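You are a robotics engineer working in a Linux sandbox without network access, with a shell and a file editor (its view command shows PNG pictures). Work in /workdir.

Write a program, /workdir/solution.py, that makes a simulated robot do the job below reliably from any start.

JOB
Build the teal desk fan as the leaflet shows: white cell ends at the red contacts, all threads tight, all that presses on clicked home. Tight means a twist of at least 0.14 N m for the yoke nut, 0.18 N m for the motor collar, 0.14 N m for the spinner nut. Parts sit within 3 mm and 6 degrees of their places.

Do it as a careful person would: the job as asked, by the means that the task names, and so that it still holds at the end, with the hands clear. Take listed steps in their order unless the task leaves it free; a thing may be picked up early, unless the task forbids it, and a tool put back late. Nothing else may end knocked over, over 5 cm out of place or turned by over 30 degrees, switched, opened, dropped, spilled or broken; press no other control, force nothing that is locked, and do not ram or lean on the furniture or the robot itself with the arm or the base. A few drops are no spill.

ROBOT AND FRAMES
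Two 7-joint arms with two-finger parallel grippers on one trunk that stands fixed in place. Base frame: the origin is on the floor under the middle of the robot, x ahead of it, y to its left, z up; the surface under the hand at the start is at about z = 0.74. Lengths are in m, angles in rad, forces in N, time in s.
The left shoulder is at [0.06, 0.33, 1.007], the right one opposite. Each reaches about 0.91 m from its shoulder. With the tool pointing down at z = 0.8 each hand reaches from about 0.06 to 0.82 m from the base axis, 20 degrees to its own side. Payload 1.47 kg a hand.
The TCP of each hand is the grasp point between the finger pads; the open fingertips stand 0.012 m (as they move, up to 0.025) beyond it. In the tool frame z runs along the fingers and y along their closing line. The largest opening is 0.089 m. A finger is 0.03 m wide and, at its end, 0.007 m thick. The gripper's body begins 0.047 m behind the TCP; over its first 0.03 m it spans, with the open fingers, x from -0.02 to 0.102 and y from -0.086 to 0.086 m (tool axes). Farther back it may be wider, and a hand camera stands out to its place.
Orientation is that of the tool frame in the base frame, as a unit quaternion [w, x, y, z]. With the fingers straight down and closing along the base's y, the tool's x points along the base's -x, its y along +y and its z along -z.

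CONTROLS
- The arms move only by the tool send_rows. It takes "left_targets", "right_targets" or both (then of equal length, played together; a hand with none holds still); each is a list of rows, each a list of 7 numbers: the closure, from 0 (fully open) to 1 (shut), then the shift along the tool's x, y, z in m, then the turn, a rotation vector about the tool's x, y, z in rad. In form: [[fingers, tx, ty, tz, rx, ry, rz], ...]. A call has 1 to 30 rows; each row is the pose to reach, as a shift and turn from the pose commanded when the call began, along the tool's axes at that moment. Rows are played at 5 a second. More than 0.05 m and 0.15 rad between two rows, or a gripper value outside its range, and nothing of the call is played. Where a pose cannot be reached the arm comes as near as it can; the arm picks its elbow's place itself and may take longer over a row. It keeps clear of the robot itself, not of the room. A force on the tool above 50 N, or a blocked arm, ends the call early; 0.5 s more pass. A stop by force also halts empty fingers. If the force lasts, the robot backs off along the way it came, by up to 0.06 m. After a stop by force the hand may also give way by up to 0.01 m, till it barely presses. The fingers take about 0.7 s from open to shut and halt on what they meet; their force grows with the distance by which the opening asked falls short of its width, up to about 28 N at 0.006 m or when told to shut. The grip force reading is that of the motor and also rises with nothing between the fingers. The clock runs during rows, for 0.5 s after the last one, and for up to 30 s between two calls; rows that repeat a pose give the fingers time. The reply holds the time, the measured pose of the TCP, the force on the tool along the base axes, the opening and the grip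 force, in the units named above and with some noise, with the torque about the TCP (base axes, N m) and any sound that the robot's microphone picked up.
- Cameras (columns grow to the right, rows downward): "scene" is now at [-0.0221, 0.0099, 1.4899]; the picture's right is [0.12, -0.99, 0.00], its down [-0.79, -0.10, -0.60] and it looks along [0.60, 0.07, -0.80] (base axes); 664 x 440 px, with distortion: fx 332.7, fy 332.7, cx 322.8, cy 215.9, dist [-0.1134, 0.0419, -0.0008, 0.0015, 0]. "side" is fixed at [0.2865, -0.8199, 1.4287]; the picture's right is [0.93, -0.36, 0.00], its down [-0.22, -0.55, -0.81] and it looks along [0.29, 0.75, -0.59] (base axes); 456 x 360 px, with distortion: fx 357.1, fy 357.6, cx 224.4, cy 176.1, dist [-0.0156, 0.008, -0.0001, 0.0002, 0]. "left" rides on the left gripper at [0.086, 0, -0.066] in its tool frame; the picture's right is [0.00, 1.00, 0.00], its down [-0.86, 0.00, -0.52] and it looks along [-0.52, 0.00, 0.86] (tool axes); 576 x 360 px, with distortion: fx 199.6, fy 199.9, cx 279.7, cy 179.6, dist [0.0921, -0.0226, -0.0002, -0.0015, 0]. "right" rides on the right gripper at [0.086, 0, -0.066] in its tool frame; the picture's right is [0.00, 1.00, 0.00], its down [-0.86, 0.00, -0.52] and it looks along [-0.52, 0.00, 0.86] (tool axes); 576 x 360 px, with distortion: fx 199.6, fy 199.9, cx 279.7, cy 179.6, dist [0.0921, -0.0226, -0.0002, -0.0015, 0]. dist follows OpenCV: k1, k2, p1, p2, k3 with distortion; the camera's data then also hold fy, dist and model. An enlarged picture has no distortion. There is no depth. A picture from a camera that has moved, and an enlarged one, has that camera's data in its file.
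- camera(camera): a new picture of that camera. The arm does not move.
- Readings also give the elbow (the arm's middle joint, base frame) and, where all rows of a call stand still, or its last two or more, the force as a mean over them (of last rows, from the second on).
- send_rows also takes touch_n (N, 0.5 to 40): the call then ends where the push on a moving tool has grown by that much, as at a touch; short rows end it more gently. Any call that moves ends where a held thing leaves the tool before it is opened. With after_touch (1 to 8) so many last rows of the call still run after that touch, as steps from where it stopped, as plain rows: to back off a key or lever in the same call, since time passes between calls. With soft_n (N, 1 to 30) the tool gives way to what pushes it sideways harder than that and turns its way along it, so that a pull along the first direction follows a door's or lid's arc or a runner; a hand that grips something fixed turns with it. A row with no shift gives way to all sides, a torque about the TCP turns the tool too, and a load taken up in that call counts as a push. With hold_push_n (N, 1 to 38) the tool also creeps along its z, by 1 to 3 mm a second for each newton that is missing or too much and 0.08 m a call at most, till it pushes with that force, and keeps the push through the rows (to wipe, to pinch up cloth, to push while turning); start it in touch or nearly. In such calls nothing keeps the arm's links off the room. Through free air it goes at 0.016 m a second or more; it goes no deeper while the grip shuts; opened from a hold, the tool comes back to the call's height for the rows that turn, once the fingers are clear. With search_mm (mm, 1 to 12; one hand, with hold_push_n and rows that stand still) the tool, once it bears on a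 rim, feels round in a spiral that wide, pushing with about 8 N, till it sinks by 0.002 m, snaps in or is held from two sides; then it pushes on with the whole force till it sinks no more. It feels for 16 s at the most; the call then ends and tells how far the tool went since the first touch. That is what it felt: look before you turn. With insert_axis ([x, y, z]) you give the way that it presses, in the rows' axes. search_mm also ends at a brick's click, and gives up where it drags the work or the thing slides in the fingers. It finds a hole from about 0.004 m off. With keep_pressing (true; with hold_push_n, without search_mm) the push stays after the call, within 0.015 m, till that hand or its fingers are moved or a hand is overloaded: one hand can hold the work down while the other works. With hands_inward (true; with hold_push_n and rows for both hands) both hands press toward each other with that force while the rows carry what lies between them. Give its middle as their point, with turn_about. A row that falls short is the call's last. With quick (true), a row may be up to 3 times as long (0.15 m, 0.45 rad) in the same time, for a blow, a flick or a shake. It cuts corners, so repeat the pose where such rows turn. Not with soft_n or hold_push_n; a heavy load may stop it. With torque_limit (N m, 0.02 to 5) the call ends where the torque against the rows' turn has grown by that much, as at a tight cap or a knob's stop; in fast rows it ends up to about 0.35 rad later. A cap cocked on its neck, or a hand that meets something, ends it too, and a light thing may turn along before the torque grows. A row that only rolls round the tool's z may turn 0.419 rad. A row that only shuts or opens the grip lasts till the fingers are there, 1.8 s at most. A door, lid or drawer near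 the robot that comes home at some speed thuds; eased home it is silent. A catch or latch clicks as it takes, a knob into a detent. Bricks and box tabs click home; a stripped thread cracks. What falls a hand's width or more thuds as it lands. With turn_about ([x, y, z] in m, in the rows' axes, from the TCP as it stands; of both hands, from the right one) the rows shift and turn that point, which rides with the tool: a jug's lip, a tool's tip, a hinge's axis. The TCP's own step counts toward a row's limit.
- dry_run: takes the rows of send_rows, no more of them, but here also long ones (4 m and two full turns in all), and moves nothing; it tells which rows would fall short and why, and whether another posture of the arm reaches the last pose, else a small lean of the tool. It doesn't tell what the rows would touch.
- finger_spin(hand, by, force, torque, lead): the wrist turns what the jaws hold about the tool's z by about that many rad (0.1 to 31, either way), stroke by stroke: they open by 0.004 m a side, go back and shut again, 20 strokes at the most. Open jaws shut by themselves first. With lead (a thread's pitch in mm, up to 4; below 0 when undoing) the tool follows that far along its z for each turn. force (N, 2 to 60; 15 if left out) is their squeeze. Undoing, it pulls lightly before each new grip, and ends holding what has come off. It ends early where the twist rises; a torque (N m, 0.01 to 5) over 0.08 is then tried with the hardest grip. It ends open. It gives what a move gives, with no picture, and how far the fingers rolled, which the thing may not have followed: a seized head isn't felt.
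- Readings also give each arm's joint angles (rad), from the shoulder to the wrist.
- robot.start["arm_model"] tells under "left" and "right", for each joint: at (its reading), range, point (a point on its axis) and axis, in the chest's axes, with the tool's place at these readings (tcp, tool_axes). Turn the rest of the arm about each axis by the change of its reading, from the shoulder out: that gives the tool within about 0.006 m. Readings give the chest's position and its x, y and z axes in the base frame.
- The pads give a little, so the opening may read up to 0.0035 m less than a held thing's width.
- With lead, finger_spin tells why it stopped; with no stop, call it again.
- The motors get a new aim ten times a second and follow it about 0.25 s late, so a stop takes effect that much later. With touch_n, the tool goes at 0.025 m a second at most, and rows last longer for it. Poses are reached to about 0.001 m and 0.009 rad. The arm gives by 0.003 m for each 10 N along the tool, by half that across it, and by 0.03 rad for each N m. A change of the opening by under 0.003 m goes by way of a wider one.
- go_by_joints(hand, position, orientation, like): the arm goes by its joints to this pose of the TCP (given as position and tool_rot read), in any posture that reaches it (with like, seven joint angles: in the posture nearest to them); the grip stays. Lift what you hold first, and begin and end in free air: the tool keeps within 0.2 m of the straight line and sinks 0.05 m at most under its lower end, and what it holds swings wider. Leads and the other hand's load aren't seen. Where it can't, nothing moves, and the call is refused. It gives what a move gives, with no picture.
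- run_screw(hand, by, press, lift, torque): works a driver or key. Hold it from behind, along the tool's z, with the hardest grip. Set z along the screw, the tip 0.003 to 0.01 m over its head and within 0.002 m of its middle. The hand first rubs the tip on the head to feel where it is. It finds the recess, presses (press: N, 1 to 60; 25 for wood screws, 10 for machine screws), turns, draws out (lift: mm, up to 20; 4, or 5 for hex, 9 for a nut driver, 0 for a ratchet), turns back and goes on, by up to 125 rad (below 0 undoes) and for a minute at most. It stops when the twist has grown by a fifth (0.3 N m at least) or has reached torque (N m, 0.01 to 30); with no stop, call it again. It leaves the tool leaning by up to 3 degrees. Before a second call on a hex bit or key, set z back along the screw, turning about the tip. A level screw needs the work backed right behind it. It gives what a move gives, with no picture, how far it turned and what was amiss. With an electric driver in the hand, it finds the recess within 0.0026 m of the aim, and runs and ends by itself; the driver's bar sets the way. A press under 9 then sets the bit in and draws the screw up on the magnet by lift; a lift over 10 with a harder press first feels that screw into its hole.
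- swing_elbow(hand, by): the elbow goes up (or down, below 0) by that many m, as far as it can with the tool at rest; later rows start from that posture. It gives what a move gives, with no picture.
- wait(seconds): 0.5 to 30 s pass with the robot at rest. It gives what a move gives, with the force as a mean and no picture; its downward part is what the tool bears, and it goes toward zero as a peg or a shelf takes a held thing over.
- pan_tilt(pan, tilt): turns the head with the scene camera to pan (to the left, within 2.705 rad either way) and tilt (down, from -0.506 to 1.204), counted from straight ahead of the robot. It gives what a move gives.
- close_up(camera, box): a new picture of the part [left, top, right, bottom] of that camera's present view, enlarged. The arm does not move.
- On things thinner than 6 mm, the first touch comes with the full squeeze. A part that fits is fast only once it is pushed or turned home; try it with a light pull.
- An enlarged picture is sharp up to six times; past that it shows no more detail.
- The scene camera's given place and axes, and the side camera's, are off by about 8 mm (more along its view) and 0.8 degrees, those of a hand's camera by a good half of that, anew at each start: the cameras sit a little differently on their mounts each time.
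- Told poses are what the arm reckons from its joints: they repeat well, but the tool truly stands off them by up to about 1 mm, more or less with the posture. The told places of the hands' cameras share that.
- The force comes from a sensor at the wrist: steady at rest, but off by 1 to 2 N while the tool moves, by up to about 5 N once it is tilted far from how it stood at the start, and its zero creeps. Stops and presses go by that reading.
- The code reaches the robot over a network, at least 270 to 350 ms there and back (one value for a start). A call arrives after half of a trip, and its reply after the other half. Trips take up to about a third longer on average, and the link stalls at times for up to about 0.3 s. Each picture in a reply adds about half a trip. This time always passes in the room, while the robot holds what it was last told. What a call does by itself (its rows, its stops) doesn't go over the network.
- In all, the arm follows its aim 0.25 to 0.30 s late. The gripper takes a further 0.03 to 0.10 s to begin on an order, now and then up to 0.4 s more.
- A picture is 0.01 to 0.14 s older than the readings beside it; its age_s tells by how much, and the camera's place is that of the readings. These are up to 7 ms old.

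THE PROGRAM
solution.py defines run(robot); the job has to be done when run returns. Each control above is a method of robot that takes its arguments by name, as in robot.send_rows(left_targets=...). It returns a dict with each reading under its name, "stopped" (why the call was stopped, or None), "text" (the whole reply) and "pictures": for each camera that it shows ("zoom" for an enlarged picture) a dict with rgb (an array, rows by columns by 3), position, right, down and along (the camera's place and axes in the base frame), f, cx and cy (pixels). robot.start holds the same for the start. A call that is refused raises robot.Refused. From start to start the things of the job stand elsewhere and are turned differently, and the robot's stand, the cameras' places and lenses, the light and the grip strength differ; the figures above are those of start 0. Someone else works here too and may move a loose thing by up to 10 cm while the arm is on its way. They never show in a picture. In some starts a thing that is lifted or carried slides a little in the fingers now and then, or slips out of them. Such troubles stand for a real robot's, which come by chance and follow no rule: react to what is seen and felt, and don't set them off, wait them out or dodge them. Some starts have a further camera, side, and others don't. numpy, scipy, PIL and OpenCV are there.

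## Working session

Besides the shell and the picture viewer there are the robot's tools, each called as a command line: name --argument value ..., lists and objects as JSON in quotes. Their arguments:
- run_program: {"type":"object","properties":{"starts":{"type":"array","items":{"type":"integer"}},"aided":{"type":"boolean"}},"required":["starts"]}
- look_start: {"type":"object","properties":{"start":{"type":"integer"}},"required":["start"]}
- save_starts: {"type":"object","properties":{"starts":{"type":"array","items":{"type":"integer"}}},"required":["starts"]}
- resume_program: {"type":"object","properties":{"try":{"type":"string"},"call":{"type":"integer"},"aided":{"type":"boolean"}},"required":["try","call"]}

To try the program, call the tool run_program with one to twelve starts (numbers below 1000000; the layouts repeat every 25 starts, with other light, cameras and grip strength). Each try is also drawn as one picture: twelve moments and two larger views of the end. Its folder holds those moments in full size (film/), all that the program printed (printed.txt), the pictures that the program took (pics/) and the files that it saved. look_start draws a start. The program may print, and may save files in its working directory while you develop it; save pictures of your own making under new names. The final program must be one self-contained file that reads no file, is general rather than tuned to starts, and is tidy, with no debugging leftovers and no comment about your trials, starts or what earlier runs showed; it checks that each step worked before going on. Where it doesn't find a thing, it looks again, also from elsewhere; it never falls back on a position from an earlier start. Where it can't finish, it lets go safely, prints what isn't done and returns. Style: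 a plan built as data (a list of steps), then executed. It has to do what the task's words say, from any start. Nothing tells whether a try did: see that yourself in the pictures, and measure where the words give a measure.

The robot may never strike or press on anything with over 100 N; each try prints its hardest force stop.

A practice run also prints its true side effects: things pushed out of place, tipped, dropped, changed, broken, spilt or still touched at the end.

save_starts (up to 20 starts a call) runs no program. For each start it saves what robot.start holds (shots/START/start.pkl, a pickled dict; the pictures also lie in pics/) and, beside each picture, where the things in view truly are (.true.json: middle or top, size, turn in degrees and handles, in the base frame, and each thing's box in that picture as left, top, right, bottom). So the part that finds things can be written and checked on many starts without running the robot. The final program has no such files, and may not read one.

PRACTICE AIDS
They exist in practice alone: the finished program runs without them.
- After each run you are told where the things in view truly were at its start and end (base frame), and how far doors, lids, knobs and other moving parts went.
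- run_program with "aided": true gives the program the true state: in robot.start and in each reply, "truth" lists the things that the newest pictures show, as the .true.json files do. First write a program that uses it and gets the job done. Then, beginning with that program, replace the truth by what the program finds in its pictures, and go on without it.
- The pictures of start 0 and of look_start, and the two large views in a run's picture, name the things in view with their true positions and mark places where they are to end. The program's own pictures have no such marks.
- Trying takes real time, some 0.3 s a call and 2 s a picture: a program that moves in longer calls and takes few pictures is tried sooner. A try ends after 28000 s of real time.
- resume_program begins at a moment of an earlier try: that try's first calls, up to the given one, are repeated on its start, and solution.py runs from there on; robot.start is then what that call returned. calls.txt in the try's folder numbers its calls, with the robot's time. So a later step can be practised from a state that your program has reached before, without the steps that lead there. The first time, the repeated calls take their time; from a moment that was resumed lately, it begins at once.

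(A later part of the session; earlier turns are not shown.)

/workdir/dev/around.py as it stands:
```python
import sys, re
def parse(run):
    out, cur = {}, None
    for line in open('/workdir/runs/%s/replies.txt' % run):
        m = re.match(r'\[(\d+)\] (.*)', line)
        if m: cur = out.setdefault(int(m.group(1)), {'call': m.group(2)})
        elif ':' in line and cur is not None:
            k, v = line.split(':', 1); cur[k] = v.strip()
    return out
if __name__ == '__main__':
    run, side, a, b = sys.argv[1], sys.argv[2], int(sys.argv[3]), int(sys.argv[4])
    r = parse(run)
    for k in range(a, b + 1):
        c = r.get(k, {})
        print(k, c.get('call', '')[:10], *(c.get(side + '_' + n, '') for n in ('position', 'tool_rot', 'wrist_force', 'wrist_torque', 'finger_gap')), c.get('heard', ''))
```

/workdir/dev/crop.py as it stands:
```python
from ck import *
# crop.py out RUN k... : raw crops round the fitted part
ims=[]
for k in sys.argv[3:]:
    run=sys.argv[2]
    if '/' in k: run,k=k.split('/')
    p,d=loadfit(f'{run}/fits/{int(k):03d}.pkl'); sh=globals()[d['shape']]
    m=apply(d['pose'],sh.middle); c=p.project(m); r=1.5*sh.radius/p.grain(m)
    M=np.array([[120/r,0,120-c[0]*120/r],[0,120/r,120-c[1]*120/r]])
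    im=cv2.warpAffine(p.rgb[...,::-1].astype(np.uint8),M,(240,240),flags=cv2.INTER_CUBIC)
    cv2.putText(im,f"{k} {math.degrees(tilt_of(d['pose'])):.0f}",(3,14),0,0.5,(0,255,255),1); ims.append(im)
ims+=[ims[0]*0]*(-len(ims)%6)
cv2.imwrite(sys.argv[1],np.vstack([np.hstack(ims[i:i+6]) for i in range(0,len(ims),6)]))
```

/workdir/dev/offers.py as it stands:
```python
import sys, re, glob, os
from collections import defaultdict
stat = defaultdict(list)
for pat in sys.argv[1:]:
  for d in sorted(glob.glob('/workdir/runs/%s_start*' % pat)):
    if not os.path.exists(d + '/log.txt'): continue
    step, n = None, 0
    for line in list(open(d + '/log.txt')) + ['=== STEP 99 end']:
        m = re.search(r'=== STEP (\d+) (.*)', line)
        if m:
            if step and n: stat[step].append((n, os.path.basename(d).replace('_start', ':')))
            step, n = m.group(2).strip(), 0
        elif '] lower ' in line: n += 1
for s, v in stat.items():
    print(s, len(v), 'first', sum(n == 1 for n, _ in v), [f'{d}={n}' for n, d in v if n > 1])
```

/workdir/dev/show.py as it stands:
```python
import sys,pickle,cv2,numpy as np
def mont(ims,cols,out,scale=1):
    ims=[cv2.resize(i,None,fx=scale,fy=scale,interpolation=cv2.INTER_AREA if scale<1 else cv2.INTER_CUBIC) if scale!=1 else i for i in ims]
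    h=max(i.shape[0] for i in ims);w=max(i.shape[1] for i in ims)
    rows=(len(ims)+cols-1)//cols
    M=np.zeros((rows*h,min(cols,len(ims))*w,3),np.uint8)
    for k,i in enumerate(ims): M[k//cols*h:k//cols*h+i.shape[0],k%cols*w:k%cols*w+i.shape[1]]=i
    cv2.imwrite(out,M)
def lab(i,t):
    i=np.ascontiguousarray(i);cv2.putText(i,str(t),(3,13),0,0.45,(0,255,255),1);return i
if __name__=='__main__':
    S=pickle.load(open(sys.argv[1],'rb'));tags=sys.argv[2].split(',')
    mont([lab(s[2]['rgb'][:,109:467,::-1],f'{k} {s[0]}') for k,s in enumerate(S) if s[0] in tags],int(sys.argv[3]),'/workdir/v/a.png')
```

```bash
cd /workdir/runs/034_start119; python ../../dev/around.py 034_start119 right 509 516 | cut -c1-200; python ../../dev/around.py 034_start119 right 839 845| cut -c1-200; sed -n '/^\[514\]/,/^\[516\]/p' replies.txt | grep -v "left_\|chest\|head" | cut -c1-250; python ../../dev/around.py 034_start119 left 602 605 | cut -c1-200;  python ../../dev/around.py 034_start119 right 602 605 | cut -c1-200; grep -n "spot motor\|spot cap\|calibrate" log.txt | head -20
```

```text
509 close_up {      
510 go_by_join [0.6361, -0.2865, 0.8539] [0.001, 0.995, 0.098, -0.002] [-0.3, 0.2, -1.0] [-0.02, -0.04, 0.03] 0.0884 
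511 close_up {      
512 send_rows  [0.6367, -0.2864, 0.826] [0.0, 0.995, 0.103, -0.002] [-0.4, 0.4, -0.2] [-0.05, -0.05, 0.02] 0.038 
513 close_up {      
514 send_rows  [0.6367, -0.2865, 0.7827] [0.0, 0.995, 0.104, -0.002] [-0.2, 0.3, -0.4] [-0.01, -0.03, 0.03] 0.038 
515 send_rows  [0.6377, -0.2865, 0.7845] [0.001, 0.995, 0.104, 0.0] [-0.1, 0.5, 2.8] [-0.03, -0.03, 0.02] 0.0119 
516 send_rows  [0.6363, -0.2865, 0.8534] [0.001, 0.995, 0.103, 0.002] [-0.2, 0.2, -0.5] [0.0, -0.03, 0.03] 0.0884 
839 go_by_join [0.6317, -0.2229, 0.812] [0.001, 0.991, 0.131, -0.001] [0.4, -0.3, -0.6] [0.09, 0.09, 0.03] 0.0888 
840 close_up {      
841 send_rows  [0.6323, -0.2231, 0.7849] [0.001, 0.991, 0.131, 0.001] [0.3, -0.3, -0.5] [0.09, 0.08, 0.03] 0.0541 
842 close_up {      
843 send_rows  [0.6326, -0.2231, 0.7717] [0.001, 0.991, 0.131, 0.0] [0.2, -0.2, -0.3] [0.08, 0.06, 0.03] 0.0541 
844 send_rows  [0.6342, -0.2232, 0.776] [0.0, 0.991, 0.131, 0.002] [0.6, -0.3, -0.1] [0.06, 0.11, 0.02] 0.0 
845 send_rows  [0.6345, -0.2231, 0.8162] [0.001, 0.991, 0.131, 0.002] [0.5, -0.1, -0.3] [0.05, 0.11, 0.03] 0.0888 
[514] send_rows {'touch_n': 7} [(1, [0.5726, 0.0, 0.0, 0.0442, 0.0, 0.0, -0.0])]
clock: 828.3
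right_position: [0.6367, -0.2865, 0.7827]
right_tool_rot: [0.0, 0.995, 0.104, -0.002]
right_wrist_force: [-0.2, 0.3, -0.4]
right_wrist_torque: [-0.01, -0.03, 0.03]
right_finger_gap: 0.038
right_grip_force: 0.1
right_joint angles: [0.051, 0.597, 0.028, 1.768, -0.023, 0.78, -0.117]
right_elbow: [0.268, -0.3181, 1.2201]
right joints allow a turn about the tool's z of: [3.665, -3.491]
[515] send_rows {} [(1, [1.0, 0.0, 0.0, 0.0, 0.0, 0.0, 0.0])]
clock: 829.7
right_position: [0.6377, -0.2865, 0.7845]
right_tool_rot: [0.001, 0.995, 0.104, 0.0]
right_wrist_force: [-0.1, 0.5, 2.8]
right_mean force: [-0.22, 0.49, 1.72]
right_wrist_torque: [-0.03, -0.03, 0.02]
right_finger_gap: 0.0119
right_grip_force: 21.4
right_joint angles: [0.051, 0.593, 0.028, 1.768, -0.023, 0.78, -0.117]
right_elbow: [0.2669, -0.3181, 1.2199]
right joints allow a turn about the tool's z of: [3.665, -3.491]
[516] send_rows {} [(4, [0.0, 0.0, 0.0, -0.0712, 0.0, 0.0, -0.0])]
602 send_rows  [0.27, 0.3299, 1.2205] [0.001, 1.0, -0.002, 0.0] [0.1, -0.4, 0.6] [0.07, 0.01, -0.01] 0.0888 
603 close_up {      
604 send_rows  [0.27, 0.3298, 1.2205] [0.001, 1.0, -0.002, 0.0] [0.0, -0.5, 0.8] [0.08, -0.01, -0.01] 0.0888 
605 send_rows  [0.27, 0.3298, 1.2205] [0.001, 1.0, -0.002, 0.0] [-0.1, -0.6, 0.7] [0.1, -0.01, -0.01] 0.0888 
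602 send_rows  [0.5527, -0.4047, 0.827] [0.0, 0.261, 0.965, 0.0] [0.0, 0.1, -0.2] [0.01, 0.0, 0.04] 0.038 
603 close_up {      
604 send_rows  [0.5521, -0.4049, 0.7825] [0.0, 0.261, 0.965, 0.001] [0.2, 0.1, -0.3] [0.01, 0.02, 0.03] 0.038 
605 send_rows  [0.5519, -0.4047, 0.7823] [0.0, 0.26, 0.966, 0.001] [0.1, 0.1, -0.2] [0.0, 0.03, 0.03] 0.0221 
35:[19 46s] calibrate right 0.77 [-2.81  2.47  1.77 -2.49  6.68 -4.6 ] 
46:[29 70s] calibrate left 0.75 [ 3.48  0.5  -4.87 -5.16  7.81  1.82] 
210:[249 382s] spot motor 0.87 #62
212:[249 382s] spot cap 0.99 #64
398:[511 822s] spot motor 0.91 #113
404:[520 837s] spot motor 0.92 #116
405:[520 837s] spot motor 0.92 #117
407:[522 841s] spot motor 0.88 #119
411:[529 855s] spot motor 0.92 #120
412:[529 855s] spot motor 0.93 #121
414:[531 858s] spot motor 0.93 #123
418:[543 878s] spot motor 0.95 #125
423:[552 895s] spot motor 0.94 #127
424:[552 895s] spot motor 0.94 #128
426:[554 898s] spot motor 0.94 #130
430:[561 912s] spot motor 0.94 #131
431:[561 912s] spot motor 0.94 #132
433:[563 915s] spot motor 0.93 #134
437:[570 929s] spot motor 0.94 #135
438:[570 929s] spot motor 0.95 #136
```

```bash
cd /workdir/runs/034_start119; for c in 523 546 555 564 573 595 704 713 722 734 747 852 861 870; do python ../../dev/around.py 034_start119 right $c $((c+1)) | cut -c1-130; done; cd ../../dev; python crop.py ../v/a.png 034_start119 115 118 122 145 148 172 175 179 185 189 228 231
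```

```text
523 send_rows  [0.6372, -0.287, 0.7823] [-0.001, 0.995, 0.096, -0.001] [0.0, 0.2, -0.5] [0.0, 0.0, 0.03] 0.0383 
524 send_rows  [0.6379, -0.2867, 0.785] [-0.001, 0.995, 0.096, 0.001] [-0.5, 0.6, 3.0] [-0.04, -0.06, 0.03] 0.0119 
546 send_rows  [0.553, -0.4054, 0.7823] [-0.002, 0.758, 0.653, 0.001] [0.2, 0.3, -0.6] [-0.03, 0.03, 0.03] 0.0376 
547 send_rows  [0.5542, -0.405, 0.7851] [0.003, 0.758, 0.653, 0.0] [-0.8, 0.5, 3.8] [-0.03, -0.04, 0.03] 0.0119 
555 send_rows  [0.5536, -0.4051, 0.7823] [0.0, -0.653, 0.757, 0.001] [0.1, 0.2, -0.5] [-0.01, 0.0, 0.02] 0.0376 
556 send_rows  [0.5543, -0.4054, 0.7849] [0.001, -0.653, 0.757, 0.0] [-0.6, 0.3, 3.9] [0.02, 0.05, 0.04] 0.0119 
564 send_rows  [0.5534, -0.4053, 0.7826] [-0.001, -0.655, 0.755, 0.001] [0.1, 0.0, -0.6] [0.02, 0.01, 0.03] 0.0376 
565 send_rows  [0.5544, -0.4052, 0.7852] [0.001, -0.655, 0.755, -0.001] [-0.4, 0.2, 3.3] [0.0, 0.06, 0.02] 0.0119 
573 send_rows  [0.5547, -0.4058, 0.7823] [0.001, 0.755, 0.655, -0.002] [0.3, 0.2, -0.1] [0.0, 0.04, 0.03] 0.0383 
574 send_rows  [0.5558, -0.4059, 0.7849] [0.002, 0.755, 0.655, -0.001] [-0.4, 0.1, 3.8] [0.02, 0.02, 0.04] 0.0119 
595 send_rows  [0.5524, -0.4044, 0.7824] [0.001, 0.964, -0.265, -0.001] [0.3, 0.2, -0.3] [-0.01, 0.03, 0.03] 0.0376 
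596 send_rows  [0.5531, -0.4051, 0.7853] [0.0, 0.963, -0.268, 0.001] [-0.6, 0.1, 4.7] [0.05, 0.04, 0.03] 0.0119 
704 send_rows  [0.8494, -0.3559, 0.772] [-0.029, 0.966, 0.126, 0.224] [0.3, 0.3, 0.0] [-0.01, 0.05, 0.03] 0.0389 
705 send_rows  [0.8503, -0.3563, 0.775] [-0.029, 0.966, 0.126, 0.226] [-0.1, 0.5, 3.4] [0.01, 0.04, 0.04] 0.0 
713 send_rows  [0.8558, -0.3549, 0.7716] [0.037, 0.95, -0.125, 0.283] [0.3, 0.2, -0.3] [-0.01, 0.02, 0.02] 0.0389 
714 send_rows  [0.8559, -0.3542, 0.7749] [0.038, 0.95, -0.125, 0.285] [0.2, 0.3, 2.7] [0.02, 0.01, 0.03] 0.0 
722 send_rows  [0.8658, -0.3625, 0.772] [-0.074, 0.926, 0.248, 0.275] [0.3, 0.1, -0.2] [0.02, 0.03, 0.05] 0.0383 
723 send_rows  [0.8667, -0.3622, 0.7756] [-0.074, 0.925, 0.249, 0.277] [-0.3, -0.4, 3.8] [0.01, 0.04, 0.05] 0.0 
734 send_rows  [0.8738, -0.359, 0.7726] [-0.001, 0.959, -0.001, 0.285] [0.3, 0.0, -0.3] [0.04, 0.0, 0.05] 0.0389 
735 send_rows  [0.8736, -0.359, 0.7723] [-0.001, 0.959, -0.001, 0.285] [0.1, 0.1, -0.1] [0.02, -0.01, 0.03] 0.0208 
747 send_rows  [0.574, -0.3462, 0.7673] [-0.001, 1.0, -0.012, 0.0] [0.2, -0.2, -0.3] [0.06, 0.03, 0.02] 0.0383 
748 send_rows  [0.5739, -0.3462, 0.7673] [-0.001, 1.0, -0.012, 0.0] [0.2, -0.3, -0.2] [0.05, 0.03, 0.04] 0.0221 
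852 send_rows  [0.6339, -0.2157, 0.7723] [0.0, 0.966, -0.258, 0.0] [0.2, -0.3, -0.4] [0.08, 0.05, 0.03] 0.0541 
853 send_rows  [0.6351, -0.2169, 0.7758] [0.0, 0.966, -0.259, 0.002] [-0.2, -2.3, 5.5] [0.06, 0.09, 0.03] 0.0 
861 send_rows  [0.6417, -0.2059, 0.7725] [0.001, 0.924, 0.383, 0.0] [0.6, 0.1, -0.3] [0.03, 0.12, 0.03] 0.0535 
862 send_rows  [0.6419, -0.2048, 0.7756] [0.0, 0.924, 0.383, -0.001] [-2.1, 0.3, 6.2] [0.08, 0.2, 0.02] 0.0 
870 send_rows  [0.6332, -0.1968, 0.7723] [0.0, 1.0, 0.0, 0.0] [0.3, 0.0, -0.4] [0.03, 0.07, 0.03] 0.0541 
871 send_rows  [0.6341, -0.1975, 0.7757] [-0.001, 1.0, -0.001, -0.001] [0.0, -1.2, 4.4] [0.04, 0.08, 0.02] 0.0 
```

View /workdir/v/a.png

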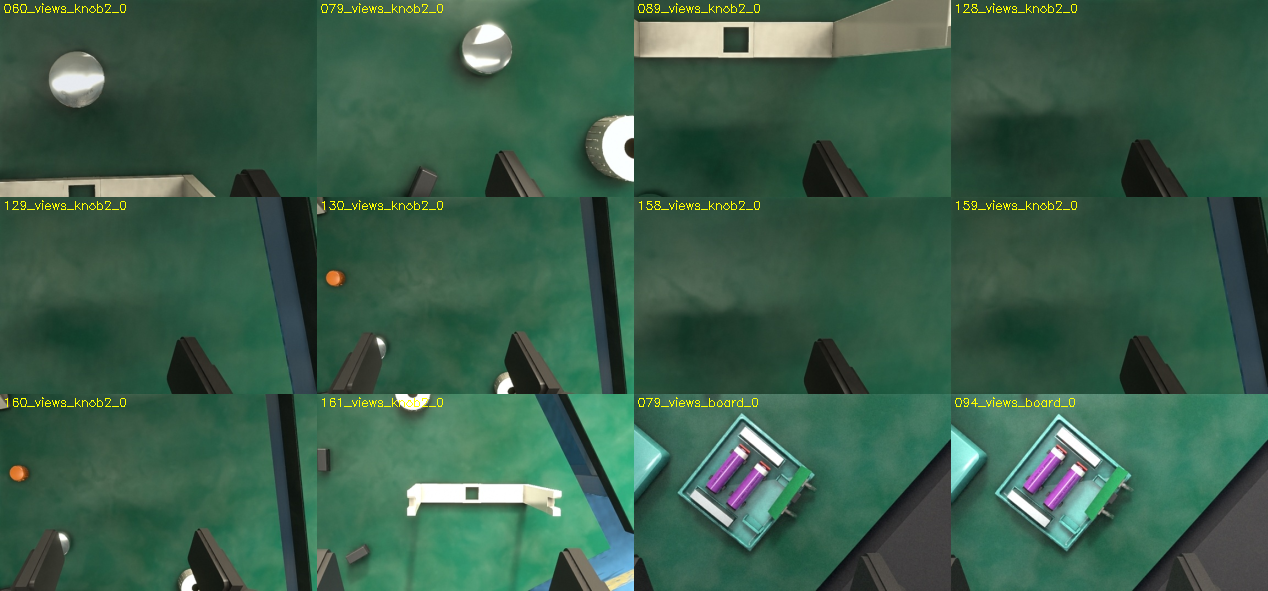

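```bash
cd /workdir/dev; ls -la ../v/a.png; python crop.py /workdir/v/m119.png 034_start119 115 118 122 145 148 172 175 179 185 189 228 231; ls -la ../v/m119.png; head -12 ck.py
```

```text
-rw-r--r-- 1 agent agent 803428 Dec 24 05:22 ../v/a.png
-rw-r--r-- 1 agent agent 727694 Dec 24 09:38 ../v/m119.png
import sys,os,pickle
sys.path.insert(0,'/workdir/dev')
FILES=('geom','shape','parts','picture','detect','arm','world','eyes','grips','handler','builder')
os.makedirs('/tmp/ck',exist_ok=True); os.chdir('/tmp/ck')
for f in FILES: exec(compile(open(f'/workdir/src/{f}.py').read(),f'/workdir/src/{f}.py','exec'))
exec(open('/workdir/dev/hooks.py').read().replace('__CONFIG__','{}'))
from show import mont,lab
def trace(*a): print(*[round(x,3) if isinstance(x,float) else x for x in a if not isinstance(x,(Fit,Picture,Shape))])
def load(path):
    DEV['robot']=None
    b=Builder.__new__(Builder)
    b.__dict__.update(Loader(open('/workdir/runs/'+path,'rb')).load()[0]); DEV['builder']=b; b.__dict__.setdefault('balked',[])
```

View /workdir/v/m119.png

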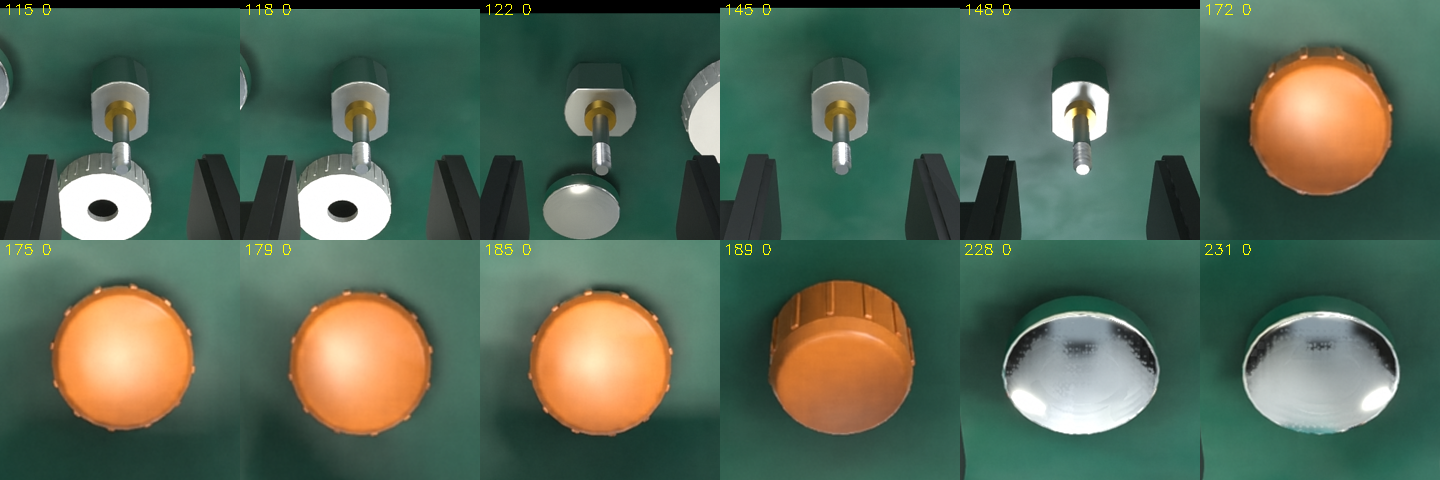

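```bash
cd /workdir/runs/034_start113; awk '/STEP 5/{f=1} /STEP 6/{f=0} f' log.txt | grep -v "SWUNG \[\|CHANGES\|press" | cut -c1-190 | head -70; cd ../../dev; python crop.py /workdir/v/c113.png 034_start113 $(grep "last look cell2" ../runs/034_start113/log.txt | sed 's/.*#//' | tr '\n' ' ') $(grep "triangulate cell2" ../runs/034_start113/log.txt | sed 's/.*#//' | head -3 | tr '\n' ' ')
```

```text
[156 270s] === STEP 5 cell 
[160 278s] spot cell2 0.73 #41
[160 278s] spot rack 0.83 #42
[162 280s] triangulate cell2 0.85 [586.02 -68.26 748.25] 0.01 #43
[165 285s] last look cell2 0.91 1.00 [-0.3  -0.45  0.    0.    0.    5.62] #44
[167 288s] shut cell2 26.00 18.40 [-0.2 -0.2  0.3] None 
[168 291s] TROUBLE the fingers did not get the cell2  
[172 298s] spot cell2 0.62 #45
[172 298s] spot clip1 0.24 #46
[172 298s] spot clip2 0.49 #47
[174 300s] triangulate cell2 0.91 [591.99 -67.87 747.07] 0.02 #48
[177 305s] last look cell2 0.93 1.00 [ 0.1  -0.19  0.    0.    0.   -5.06] #49
[178 307s] shut cell2 21.70 18.40 [-0.1 -0.2  0.7] stopped in row 1 (right hand): the force on the tool changed by as much as was asked; the commanded pose now lies on the row's line, as far
[179 310s] TROUBLE the fingers did not get the cell2  
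[183 316s] spot cell2 0.63 #50
[183 316s] spot clip1 0.24 #51
[183 316s] spot clip2 0.41 #52
[185 318s] triangulate cell2 0.90 [592.52 -68.55 746.82] 0.01 #53
[188 323s] last look cell2 0.92 1.00 [ 0.02  0.19  0.    0.    0.   -5.25] #54
[189 326s] shut cell2 22.00 18.40 [-0.4 -0.1  1.6] stopped in row 1 (left hand): the force on the tool changed by as much as was asked; the commanded pose now lies on the row's line, as far 
[190 328s] TROUBLE the fingers did not get the cell2  
[194 335s] spot cell2 0.72 #55
[196 337s] triangulate cell2 0.83 [591.38 -69.78 747.09] 0.03 #56
[199 342s] last look cell2 0.81 1.00 [0.01 0.09 0.   0.   0.   9.91] #57
[200 344s] shut cell2 21.10 18.40 [-0.6  0.2  1.7] stopped in row 1 (left hand): the force on the tool changed by as much as was asked; the commanded pose now lies on the row's line, as far 
[201 346s] TROUBLE the fingers did not get the cell2  
[205 353s] spot cell2 0.73 #58
[207 355s] triangulate cell2 0.88 [592.03 -68.9  746.39] 0.01 #59
[210 360s] last look cell2 0.89 1.00 [-0.32 -0.34  0.    0.    0.    4.4 ] #60
[211 363s] shut cell2 21.10 18.40 [-0.4 -0.3  1.2] stopped in row 1 (right hand): the force on the tool changed by as much as was asked; the commanded pose now lies on the row's line, as far
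[212 365s] TROUBLE the fingers did not get the cell2  
[216 372s] spot cell2 0.63 #61
[216 372s] spot clip1 0.24 #62
[216 372s] spot clip2 0.39 #63
[218 374s] triangulate cell2 0.92 [592.64 -68.08 746.62] 0.01 #64
[221 379s] last look cell2 0.94 1.00 [-0.09  0.06  0.    0.    0.   -3.88] #65
[222 381s] shut cell2 21.70 18.40 [-0.7  0.   1.2] stopped in row 1 (right hand): the force on the tool changed by as much as was asked; the commanded pose now lies on the row's line, as far
[223 384s] TROUBLE the fingers did not get the cell2  
[227 390s] spot cell2 0.64 #66
[227 390s] spot clip1 0.25 #67
[227 390s] spot clip2 0.39 #68
[229 392s] triangulate cell2 0.92 [592.96 -68.84 746.29] 0.01 #69
[232 397s] last look cell2 0.90 1.00 [ 0.24  0.17  0.    0.    0.   -3.54] #70
[233 400s] shut cell2 22.00 18.40 [-0.1  0.2  1.3] stopped in row 1 (left hand): the force on the tool changed by as much as was asked; the commanded pose now lies on the row's line, as far 
[234 402s] TROUBLE the fingers did not get the cell2  
[238 408s] spot cell2 0.72 #71
[240 410s] triangulate cell2 0.85 [592.24 -69.55 746.41] 0.01 #72
[243 415s] last look cell2 0.86 1.00 [-0.17 -0.24  0.    0.    0.    5.14] #73
[244 418s] shut cell2 21.10 18.40 [ 0.1 -0.1  1. ] stopped in row 1 (left hand): the force on the tool changed by as much as was asked; the commanded pose now lies on the row's line, as far 
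[245 420s] TROUBLE the fingers did not get the cell2  
[249 426s] spot cell2 0.67 #74
[249 426s] spot clip1 0.36 #75
[249 426s] spot clip2 0.18 #76
[251 428s] triangulate cell2 0.92 [593.01 -67.76 746.69] 0.02 #77
[254 433s] last look cell2 0.94 1.00 [ 0.    0.02  0.    0.    0.   -6.11] #78
[256 437s] shut cell2 18.30 18.40 [ 0.  -0.1 -0.1] None 
[260 441s] held cell2 firm 0.90 0.90 0.92 [-0.4   0.58 -0.11 -0.   -0.03 -5.62] #79
[262 445s] set down [-0.42  0.58  0.87] [ 0.1 -0.3 -0.3] 
[266 450s] spot cell2 0.86 #80
[266 450s] spot knob2 0.72 #81
[268 453s] last look cell2 0.92 1.00 [ 0.14 -0.11  0.    0.    0.    2.11] #82
[270 457s] shut cell2 18.00 18.40 [-0.3  0.1  0. ] None 
[274 463s] held cell2 firm 0.82 0.83 0.84 [-0.48  0.63 -0.27 -0.   -0.86 -6.51] #83
[275 463s] locate base 0.74 0.56 [-0.39 -0.76  0.    0.    0.   -0.79] 0.93 #84
[277 468s] lower [-0.04  0.08  6.82] [ 0.4  0.3 -1.9] [] stopped in row 9 (right hand): the force on the tool changed by as much as was asked; the commanded pose now lies on the row's line, 
[285 477s] height 1.82 
[289 482s] locate cell2 0.73 0.86 [-1.27  0.53  0.    0.    0.    2.97] 1.96 #85
[289 482s] after cell2 [-1.27 30.53  7.6   0.    0.    2.97] ['snap'] 
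[289 482s] CHECKPOINT 6 call 289 real 602 
```

View /workdir/v/c113.png

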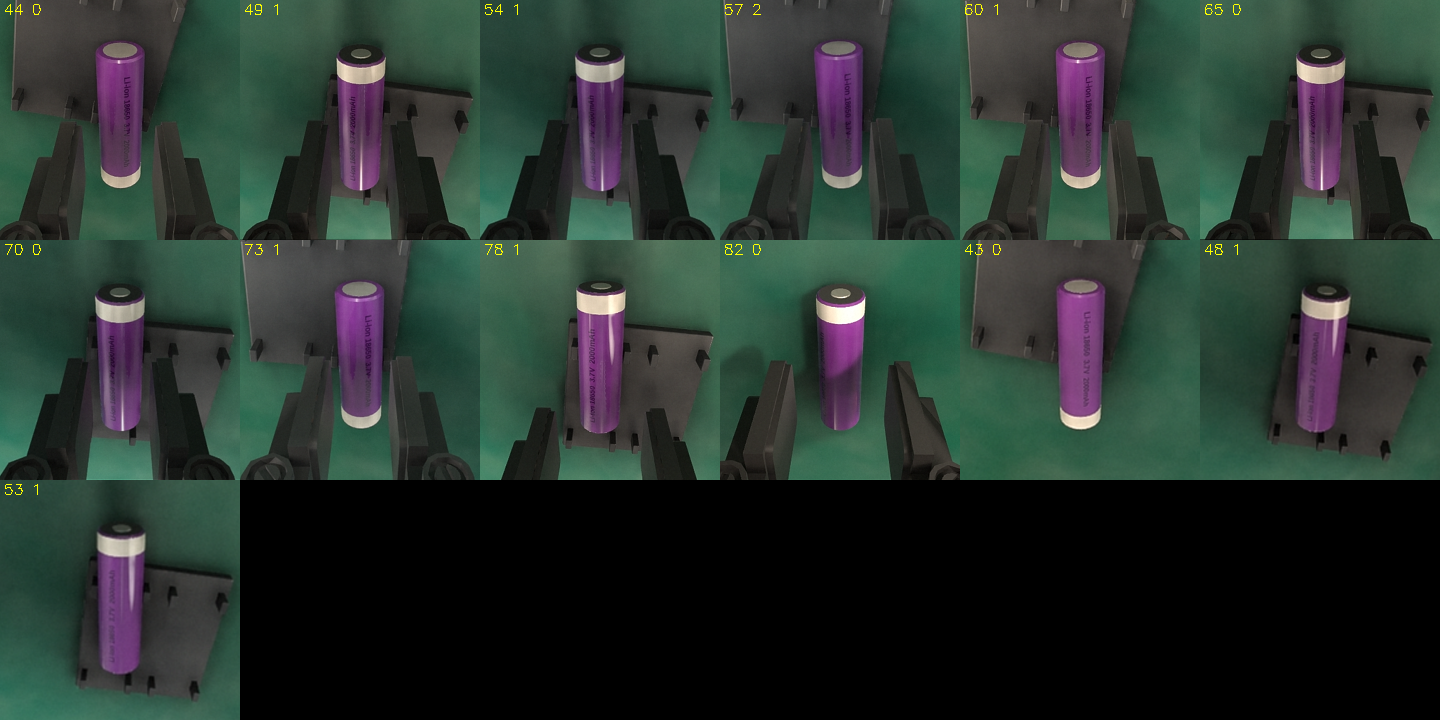

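```bash
cd /workdir/runs/034_start113; for c in 165 177 210 221 254; do python ../../dev/around.py 034_start113 right $((c-1)) $((c+2)) | grep -v close_up | cut -c1-130; echo; done; for c in 188 199 232 243; do python ../../dev/around.py 034_start113 left $((c+1)) $((c+1)) | grep -v close_up | cut -c1-130; done; grep -h "triangulate cell" ../03[34]_start*/log.txt | cut -c1-90 | head -30; grep -c . /dev/null; for d in ../03[34]_start*; do n=$(grep -c "triangulate cell" $d/log.txt); [ $n -gt 0 ] && echo $d $n $(grep -c "did not get the cell" $d/log.txt); done
```

```text
164 send_rows  [0.5864, -0.0683, 0.7997] [0.003, -0.657, 0.754, 0.003] [-0.3, -0.1, 0.2] [0.02, -0.05, 0.0] 0.026 
166 send_rows  [0.5858, -0.0684, 0.7769] [0.003, -0.657, 0.754, 0.003] [0.2, 0.3, 0.1] [0.0, -0.03, 0.01] 0.026 
167 send_rows  [0.5857, -0.0685, 0.7769] [0.003, -0.657, 0.754, 0.003] [-0.2, -0.2, 0.3] [0.02, -0.04, 0.01] 0.026 

176 send_rows  [0.5917, -0.0691, 0.7983] [-0.008, 0.769, 0.639, 0.007] [-0.2, 0.0, -0.1] [0.0, -0.03, 0.0] 0.0217 
178 send_rows  [0.5921, -0.0689, 0.7797] [-0.008, 0.769, 0.639, 0.007] [-0.1, -0.2, 0.7] [0.01, 0.0, 0.01] 0.0217 
179 send_rows  [0.5914, -0.0697, 0.8255] [-0.007, 0.769, 0.639, 0.01] [0.1, 0.2, 0.1] [-0.03, 0.02, 0.01] 0.0883 

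209 send_rows  [0.5921, -0.0686, 0.798] [-0.004, -0.624, 0.782, -0.006] [-0.1, 0.2, 0.0] [-0.02, -0.01, 0.01] 0.0211 
211 send_rows  [0.5923, -0.0685, 0.78] [-0.004, -0.624, 0.782, -0.006] [-0.4, -0.3, 1.2] [0.02, 0.01, 0.01] 0.0211 
212 send_rows  [0.5917, -0.0678, 0.8244] [-0.003, -0.624, 0.782, -0.003] [-0.1, -0.2, 0.1] [0.04, -0.01, 0.01] 0.0887 

220 send_rows  [0.5924, -0.0686, 0.798] [-0.001, 0.78, 0.626, 0.004] [-0.2, 0.1, -0.1] [-0.02, -0.03, 0.01] 0.0217 
222 send_rows  [0.5928, -0.0682, 0.7798] [-0.001, 0.78, 0.626, 0.004] [-0.7, 0.0, 1.2] [0.0, -0.01, 0.01] 0.0217 
223 send_rows  [0.5923, -0.0686, 0.8243] [-0.003, 0.78, 0.626, 0.003] [-0.2, 0.1, -0.3] [-0.01, -0.04, 0.0] 0.0887 

253 send_rows  [0.5869, -0.0923, 0.7982] [-0.005, 0.786, 0.618, 0.007] [0.0, 0.1, 0.1] [-0.02, 0.0, 0.01] 0.0341 
255 send_rows  [0.5872, -0.0914, 0.7749] [-0.005, 0.786, 0.618, 0.007] [-0.2, 0.2, 0.0] [-0.03, -0.03, 0.02] 0.0341 
256 send_rows  [0.5871, -0.0914, 0.7749] [-0.005, 0.786, 0.618, 0.007] [0.0, -0.1, -0.1] [-0.01, -0.02, 0.02] 0.0183 

189 send_rows  [0.5929, -0.0689, 0.7807] [-0.002, 0.776, 0.631, 0.004] [-0.4, -0.1, 1.6] [0.06, 0.03, 0.0] 0.022 
200 send_rows  [0.5921, -0.0694, 0.7808] [-0.011, -0.622, 0.783, -0.007] [-0.6, 0.2, 1.7] [0.07, 0.04, 0.02] 0.0211 
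233 send_rows  [0.5934, -0.0691, 0.7806] [-0.002, 0.784, 0.621, 0.002] [-0.1, 0.2, 1.3] [0.01, 0.06, 0.0] 0.022 
244 send_rows  [0.5925, -0.0691, 0.7808] [-0.002, -0.616, 0.787, -0.005] [0.1, -0.1, 1.0] [0.05, 0.04, 0.01] 0.0211 
[164 271s] triangulate cell2 0.85 [ 634.11 -239.    747.48] 0.02 #60
[175 288s] triangulate cell2 0.86 [ 633.45 -239.27  746.74] 0.02 #63
[186 305s] triangulate cell2 0.90 [ 632.62 -239.66  745.89] 0.03 #66
[192 332s] triangulate cell2 0.57 [516.2  -82.59 751.1 ] 0.15 #55
[127 213s] triangulate cell2 0.88 [ 550.56 -180.68  745.52] 0.03 #37
[138 244s] triangulate cell2 0.82 [ 541.53 -200.22  747.35] 0.02 #42
[126 224s] triangulate cell2 0.52 [ 530.71 -225.31  744.16] 0.02 #35
[131 232s] triangulate cell2 0.90 [ 530.02 -228.35  747.09] 0.17 #37
[140 250s] triangulate cell2 0.82 [ 556.79 -184.14  747.21] 0.01 #41
[162 280s] triangulate cell2 0.85 [586.02 -68.26 748.25] 0.01 #43
[174 300s] triangulate cell2 0.91 [591.99 -67.87 747.07] 0.02 #48
[185 318s] triangulate cell2 0.90 [592.52 -68.55 746.82] 0.01 #53
[196 337s] triangulate cell2 0.83 [591.38 -69.78 747.09] 0.03 #56
[207 355s] triangulate cell2 0.88 [592.03 -68.9  746.39] 0.01 #59
[218 374s] triangulate cell2 0.92 [592.64 -68.08 746.62] 0.01 #64
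[229 392s] triangulate cell2 0.92 [592.96 -68.84 746.29] 0.01 #69
[240 410s] triangulate cell2 0.85 [592.24 -69.55 746.41] 0.01 #72
[251 428s] triangulate cell2 0.92 [593.01 -67.76 746.69] 0.02 #77
[151 255s] triangulate cell2 0.90 [588.65 -80.99 746.93] 0.02 #43
[128 207s] triangulate cell2 0.89 [582.89 -63.6  746.62] 0.02 #39
[192 339s] triangulate cell1 0.85 [ 539.5  -180.93  745.62] 0.14 #56
[111 182s] triangulate cell2 0.86 [515.04  22.46 745.85] 0.01 #40
[141 219s] triangulate cell1 0.87 [549.12  23.09 746.59] 0.01 #47
0
../033_start100 3 2
../033_start102 1 0
../033_start104 1 0
../033_start105 1 0
../033_start109 2 0
../033_start110 1 0
../034_start113 9 8
../034_start114 1 0
../034_start117 1 0
../034_start120 1 0
../034_start121 2 0
```

```bash
cd /workdir/dev; python offers.py 034; cd ../runs; awk '/STEP 10/{f=1} /STEP 11/{f=0} f' 034_start119/log.txt | grep "held\|lower\|height\|after\|locate" | cut -c1-100 | head -44; echo; awk '/STEP 14/{f=1} f' 034_start118/log.txt | grep -v "SWUNG \[\|CHANGES" | head -12 | cut -c1-140; grep "clip2\|leaflet" 034_start118/log.txt | head -5 | cut -c1-120
```

```text
weight 24 first 24 []
cell 24 first 24 []
dial board 12 first 12 []
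shell 12 first 12 []
knob 24 first 24 []
yoke 12 first 10 ['034:113=2', '034:119=8']
yoke nut 12 first 10 ['034:115=3', '034:120=2']
drum 12 first 12 []
clip 23 first 22 ['034:113=2']
motor 11 first 11 []
motor collar 11 first 11 []
impeller 11 first 11 []
spinner nut 11 first 11 []
grille 11 first 11 []
cap 10 first 10 []
[258 399s] held yoke firm 0.70 0.72 0.73 [ 0.21  0.52 -0.32  3.44 -3.79 -7.27] #67
[271 420s] held yoke SUNK 0.69 0.81 0.87 [ 1.07  0.49 -3.99  1.84 -0.4  -2.59] #70
[272 420s] locate shell 0.51 0.63 [-0.46 -0.04  0.    0.    0.    5.17] 1.39 #71
[274 427s] lower [0.52 0.31 3.39] [ 0.1  0.1 -0.1] [] stopped in row 15 (right hand): the force on t
[277 430s] height 3.19 
[280 432s] held yoke firm 0.83 0.85 0.86 [ 0.56  0.01 -0.26  0.73 -2.87 -2.19] #72
[281 432s] locate shell 0.55 0.61 [-1.14 -2.08  0.    0.    0.   -7.65] 1.68 #73
[283 438s] lower [0.4  0.04 7.06] [ 0.3 -0.5  0. ] [] stopped in row 14 (right hand): the force on t
[286 441s] height 6.26 
[289 444s] held yoke firm 0.83 0.85 0.86 [ 0.1   0.02 -0.18  0.51  0.17 -0.4 ] #74
[290 444s] locate shell 0.53 0.63 [-0.41 -0.05  0.    0.    0.   -0.1 ] 1.62 #75
[292 450s] lower [-0.15  0.1   9.24] [ 0.  -0.1  0.4] [] stopped in row 12 (right hand): the force o
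[295 453s] height 8.54 
[298 455s] held yoke firm 0.83 0.86 0.87 [ 0.03 -0.02 -0.07  0.49  0.3  -0.22] #76
[299 455s] locate shell 0.55 0.63 [-0.24 -0.    0.    0.    0.    0.61] 1.60 #77
[301 461s] lower [-0.07 -0.32  7.5 ] [ 0.1 -0.3 -0.3] [] stopped in row 13 (right hand): the force o
[304 464s] height 7.00 
[307 466s] held yoke firm 0.83 0.86 0.86 [-0.    0.03  0.02 -0.01  0.34  0.1 ] #78
[308 466s] locate shell 0.54 0.64 [-0.14  0.07  0.    0.    0.   -0.5 ] 1.62 #79
[310 472s] lower [ 0.09 -0.11  9.29] [0.1 0.  0. ] [] stopped in row 12 (right hand): the force on t
[313 476s] height 8.39 
[316 478s] held yoke firm 0.83 0.86 0.87 [ 0.03 -0.    0.    0.14 -0.21  0.38] #80
[317 478s] locate shell 0.54 0.62 [ 0.06 -0.26  0.    0.    0.    0.99] 1.64 #81
[319 484s] lower [-0.01 -0.35  8.58] [ 0.4 -0.2  0.1] [] stopped in row 13 (right hand): the force o
[322 487s] height 8.28 
[325 489s] held yoke firm 0.83 0.86 0.87 [-0.03  0.    0.06  0.04  0.04 -0.23] #82
[326 489s] locate shell 0.55 0.63 [-0.23  0.05  0.    0.    0.   -0.96] 1.63 #83
[328 496s] lower [ 0.8  -0.07  7.42] [ 0.7 -0.1  0. ] [] stopped in row 13 (right hand): the force o
[331 499s] height 6.92 
[335 503s] held yoke firm 0.82 0.85 0.86 [ 0.1  -0.02  0.12  0.54 -1.76  0.42] #84
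[350 528s] held yoke firm 0.71 0.79 0.86 [ 0.53  0.66 -1.57  3.17 -3.44  0.97] #89
[351 528s] locate shell 0.55 0.65 [0.14 0.05 0.   0.   0.   0.41] 1.70 #90
[353 535s] lower [ 0.21 -0.46  3.77] [ 0.3  0.2 -1. ] [] stopped in row 15 (right hand): the force o
[360 542s] height 0.87 
[364 546s] locate yoke 0.74 0.95 [ 0.35  0.59  0.    0.    0.   -6.05] 0.84 #91
[364 546s] after yoke [ 0.35 14.59 27.3   0.    0.   -6.05] [] 

[446 776s] === STEP 14 clip 
[449 780s] leaflet  0.65 [-0.11  0.04  0.    0.    0.    0.39] #108
[449 780s] TROUBLE the clip2 cannot be reached  
[451 780s] leaflet  0.67 [-0.02  0.01  0.    0.    0.    0.07] #109
[451 780s] TROUBLE the clip2 cannot be reached  
[453 780s] leaflet  0.67 [-0.02  0.01  0.    0.    0.    0.09] #110
[453 780s] TROUBLE the clip2 cannot be reached  
[455 780s] leaflet  0.67 [-0.02  0.01  0.    0.    0.    0.09] #111
[455 780s] TROUBLE the clip2 cannot be reached  
[457 780s] leaflet  0.67 [-0.01  0.01  0.    0.    0.    0.08] #112
[457 780s] TROUBLE the clip2 cannot be reached  
[459 780s] leaflet  0.67 [-0.02  0.    0.    0.    0.    0.08] #113
[10 9s] seen clip2 0.86 
[449 780s] leaflet  0.65 [-0.11  0.04  0.    0.    0.    0.39] #108
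[449 780s] TROUBLE the clip2 cannot be reached  
[451 780s] leaflet  0.67 [-0.02  0.01  0.    0.    0.    0.07] #109
[451 780s] TROUBLE the clip2 cannot be reached  
```

```bash
cd /workdir/runs; echo 112; awk '/STEP 1 /{f=1} /STEP 3/{f=0} f' 034_start112/log.txt | grep -v "SWUNG \[\|CHANGES\|press\|gauge" | grep "cap\|TROUBLE\|VIEWS" | cut -c1-130 | head -50;  grep "seen cap" 034_start112/log.txt; echo 117; awk '/STEP 13/{f=1} /STEP 15/{f=0} f' 034_start117/log.txt | grep -v "SWUNG \[\|CHANGES\|press" | cut -c1-140 | head -90
```

```text
112
[64 136s] VIEWS cap [0.53 0.13 0.77] 0.35 #25
[64 136s] on mat cap 0.36 0.23 [0.6  0.18 0.76] 1.57 #29
[64 136s] on mat cap 0.30 0.27 [0.6  0.19 0.76] 1.57 #30
[64 136s] on mat cap 0.22 0.13 [0.6  0.18 0.75] 0.00 #31
[64 136s] on things cap 0.73 0.48 0.80 [ 0.44 -0.07  0.75] 0.43 #32
[68 150s] VIEWS cap [0.53 0.13 0.77] 0.35 #33
[68 150s] on mat cap 0.39 0.26 [0.53 0.16 0.76] 1.57 #39
[68 150s] on mat cap 0.35 0.24 [0.54 0.17 0.76] 1.57 #40
[68 150s] on mat cap 0.33 0.24 [0.59 0.2  0.76] 1.57 #41
[68 150s] on things cap 0.72 0.64 0.78 [0.42 0.05 0.76] 1.26 #42
[74 168s] triangulate cap 0.26 [417.13  47.84 755.26] 1.47 #44
[75 170s] TROUBLE the cap does not lie as it seemed to  
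[81 178s] VIEWS cap [0.53 0.13 0.77] 0.35 #46
[81 178s] on mat cap 0.32 0.17 [0.6  0.18 0.76] 1.57 #50
[81 178s] on mat cap 0.22 0.13 [0.6  0.18 0.75] 0.00 #51
[81 178s] on mat cap 0.27 0.21 [0.6  0.19 0.76] 1.57 #52
[81 178s] on things cap 0.75 0.52 0.84 [ 0.44 -0.07  0.75] 0.31 #53
[85 190s] VIEWS cap [0.53 0.13 0.77] 0.35 #54
[85 190s] on mat cap 0.38 0.29 [0.53 0.16 0.76] 1.57 #60
[85 190s] on mat cap 0.32 0.24 [0.59 0.2  0.76] 1.57 #61
[85 190s] on mat cap 0.26 0.22 [0.53 0.16 0.75] 0.00 #62
[85 190s] on things cap 0.71 0.61 1.00 [0.43 0.05 0.76] 1.30 #63
[89 205s] triangulate cap 0.27 [430.59  47.26 755.77] 1.26 #64
[90 207s] TROUBLE the cap does not lie as it seemed to  
[96 216s] VIEWS cap [0.53 0.13 0.77] 0.35 #66
[96 216s] on mat cap 0.34 0.17 [0.6  0.18 0.76] 1.57 #70
[96 216s] on mat cap 0.22 0.17 [0.61 0.19 0.75] 0.00 #71
[96 216s] on mat cap 0.27 0.22 [0.6  0.19 0.76] 1.57 #72
[96 216s] on things cap 0.80 0.49 1.00 [ 0.45 -0.06  0.77] 0.19 #73
[100 230s] VIEWS cap [0.53 0.13 0.77] 0.35 #74
[100 230s] on mat cap 0.39 0.28 [0.53 0.16 0.76] 1.57 #80
[100 230s] on mat cap 0.27 0.22 [0.53 0.16 0.75] 0.00 #81
[100 230s] on mat cap 0.30 0.20 [0.59 0.2  0.76] 1.57 #82
[100 230s] on things cap 0.68 0.54 0.88 [0.42 0.04 0.76] 1.29 #83
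[104 244s] VIEWS cap [0.53 0.13 0.77] 0.35 #84
[104 244s] on mat cap 0.33 0.23 [0.6  0.1  0.76] 1.57 #87
[104 244s] on mat cap 0.33 0.26 [0.59 0.1  0.76] 1.57 #88
[104 244s] on mat cap 0.32 0.27 [0.6  0.09 0.76] 1.57 #89
[104 244s] on things cap 0.78 0.52 1.00 [ 0.45 -0.07  0.77] 0.97 #90
[111 254s] candidate cap 0.63 [ 0.49 -0.45  0.76] 1.57 
[115 264s] VIEWS cap [ 0.49 -0.45  0.76] 0.05 #91
[115 264s] on things cap 0.55 0.42 1.00 [ 0.44 -0.49  0.76] 0.95 #94
[115 264s] candidate cap 0.55 [ 0.86 -0.4   0.75] 0.00 
[120 278s] VIEWS cap [ 0.86 -0.4   0.75] 0.05 #95
[120 278s] on mat cap 0.97 0.89 [ 0.85 -0.4   0.75] 0.00 #96
[120 278s] spot cap 0.94 #97
117
[414 698s] === STEP 13 clip 
[418 705s] spot clip1 0.91 #95
[420 708s] last look clip1 0.90 1.00 [0.19 0.01 0.   0.   0.   0.94] #96
[422 712s] shut clip1 30.80 31.00 [0.3 0.3 0. ] None 
[426 716s] held clip1 firm 0.95 0.95 0.94 [ 0.37 -0.02 -0.04  0.22 -0.28 -3.63] #97
[427 716s] locate yoke 0.89 0.43 [-0.17 -1.14  0.    0.    0.    0.14] 2.13 #98
[429 721s] lower [0.13 0.23 1.64] [0.3 0.1 0. ] [] None 
[433 725s] height -0.16 
[437 729s] locate clip1 0.95 1.00 [-0.86 -0.08  0.    0.    0.    7.25] 2.57 #99
[437 729s] after clip1 [  -75.14     0.08   105.5     -0.      -0.   -3134.35] ['snap'] 
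[437 729s] CHECKPOINT 14 call 437 real 975 
[437 729s] === STEP 14 clip 
[441 736s] spot clip2 0.91 #100
[443 739s] last look clip2 0.69 1.00 [ 0.41  0.38  0.    0.    0.   -3.82] #101
[445 742s] shut clip2 0.00 12.80 [ 0.  -0.2  0.3] None 
[446 745s] TROUBLE the fingers did not get the clip2  
[450 752s] spot clip2 0.07 #102
[450 752s] spot clip2 0.07 #103
[450 752s] TROUBLE the clip2 is not where it was seen  
[456 761s] VIEWS clip2 [0.79 0.47 0.76] 0.06 #105
[456 761s] on things clip2 0.69 0.51 0.89 [0.77 0.47 0.77] 1.51 #106
[460 776s] VIEWS clip2 [0.79 0.47 0.76] 0.06 #107
[460 776s] on things clip2 0.71 0.61 0.99 [0.77 0.46 0.76] 3.09 #108
[462 788s] leaflet  0.62 [-0.05 -0.09  0.    0.    0.   -0.16] #109
[464 806s] spot grille 0.82 #110
[466 810s] last look grille 0.76 0.82 [0.36 0.01 0.   0.   0.   0.  ] #111
[468 814s] shut grille 41.90 42.20 [-0.8 -1.1 -0.1] None 
[471 820s] TROUBLE the grille has slipped out of the fingers  
[478 830s] VIEWS grille [0.77 0.42 0.78] 0.23 #113
[478 830s] spot cap 1.00 #114
[478 830s] on mat grille 0.74 0.86 [0.72 0.36 0.76] 0.00 #115
[478 830s] spot grille 0.80 #116
[482 834s] triangulate clip2 0.01 [777.87 463.5  769.27] 2.99 #117
[483 836s] TROUBLE the clip2 does not lie as it seemed to  
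[489 845s] VIEWS clip2 [0.81 0.47 0.75] 0.05 #119
[489 845s] on mat clip2 0.19 0.16 [0.81 0.49 0.75] 0.00 #120
[489 845s] on mat clip2 0.18 0.09 [0.8  0.5  0.75] 0.00 #121
[489 845s] on mat clip2 0.18 0.14 [0.81 0.49 0.75] 3.14 #122
[493 851s] VIEWS clip2 [0.81 0.47 0.75] 0.05 #123
[497 857s] VIEWS clip2 [0.81 0.47 0.75] 0.05 #124
[497 857s] on mat clip2 0.17 0.13 [0.81 0.49 0.75] 0.00 #125
[497 857s] on mat clip2 0.14 0.07 [0.8  0.49 0.75] 0.00 #126
[497 857s] on mat clip2 0.12 0.06 [0.81 0.49 0.75] 0.00 #127
[504 861s] candidate clip2 0.85 [0.81 0.02 0.75] 0.00 
[508 872s] VIEWS clip2 [0.81 0.02 0.75] 0.05 #128
[508 872s] on mat clip2 0.87 0.66 [0.81 0.02 0.75] 0.00 #129
[508 872s] spot clip2 0.90 #130
[511 879s] spot clip2 0.91 #131
[511 879s] spot clip2 0.91 #132
[513 883s] last look clip2 0.74 1.00 [ 0.08 -0.18  0.    0.    0.   -3.79] #133
[513 883s] spot clip2 0.86 #134
[515 887s] shut clip2 12.80 12.80 [-0.4  0.2  0. ] None 
[518 893s] held clip2 SUNK 0.67 0.84 0.84 [ 0.41 -0.42  0.83  2.58  1.25 -3.72] #135
[520 896s] set down [ 0.66  0.58 -1.08] [-0.4 -0.3  0.2] 
[524 902s] spot clip2 0.96 #136
[526 906s] last look clip2 0.90 1.00 [ 0.01 -0.06  0.    0.    0.   -0.47] #137
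[528 909s] shut clip2 30.80 31.00 [ 0.  -0.1  0.1] None 
[532 913s] held clip2 firm 0.95 0.96 0.96 [ 0.43 -0.03  0.42 -0.1  -1.76  0.99] #138
[533 913s] locate yoke 0.84 0.31 [ 0.18 -0.12  0.    0.    0.   -0.22] 1.45 #139
[535 918s] lower [0.32 0.64 1.88] [-0.5  0.   0.2] [] None 
[539 922s] height -0.12 
[543 926s] locate clip2 0.86 0.78 [0.55 0.29 0.   0.   0.   3.4 ] 3.06 #140
[543 926s] after clip2 [ 76.55   0.29 105.5    0.     0.     3.4 ] ['snap'] 
[543 926s] CHECKPOINT 15 call 543 real 1225 
```

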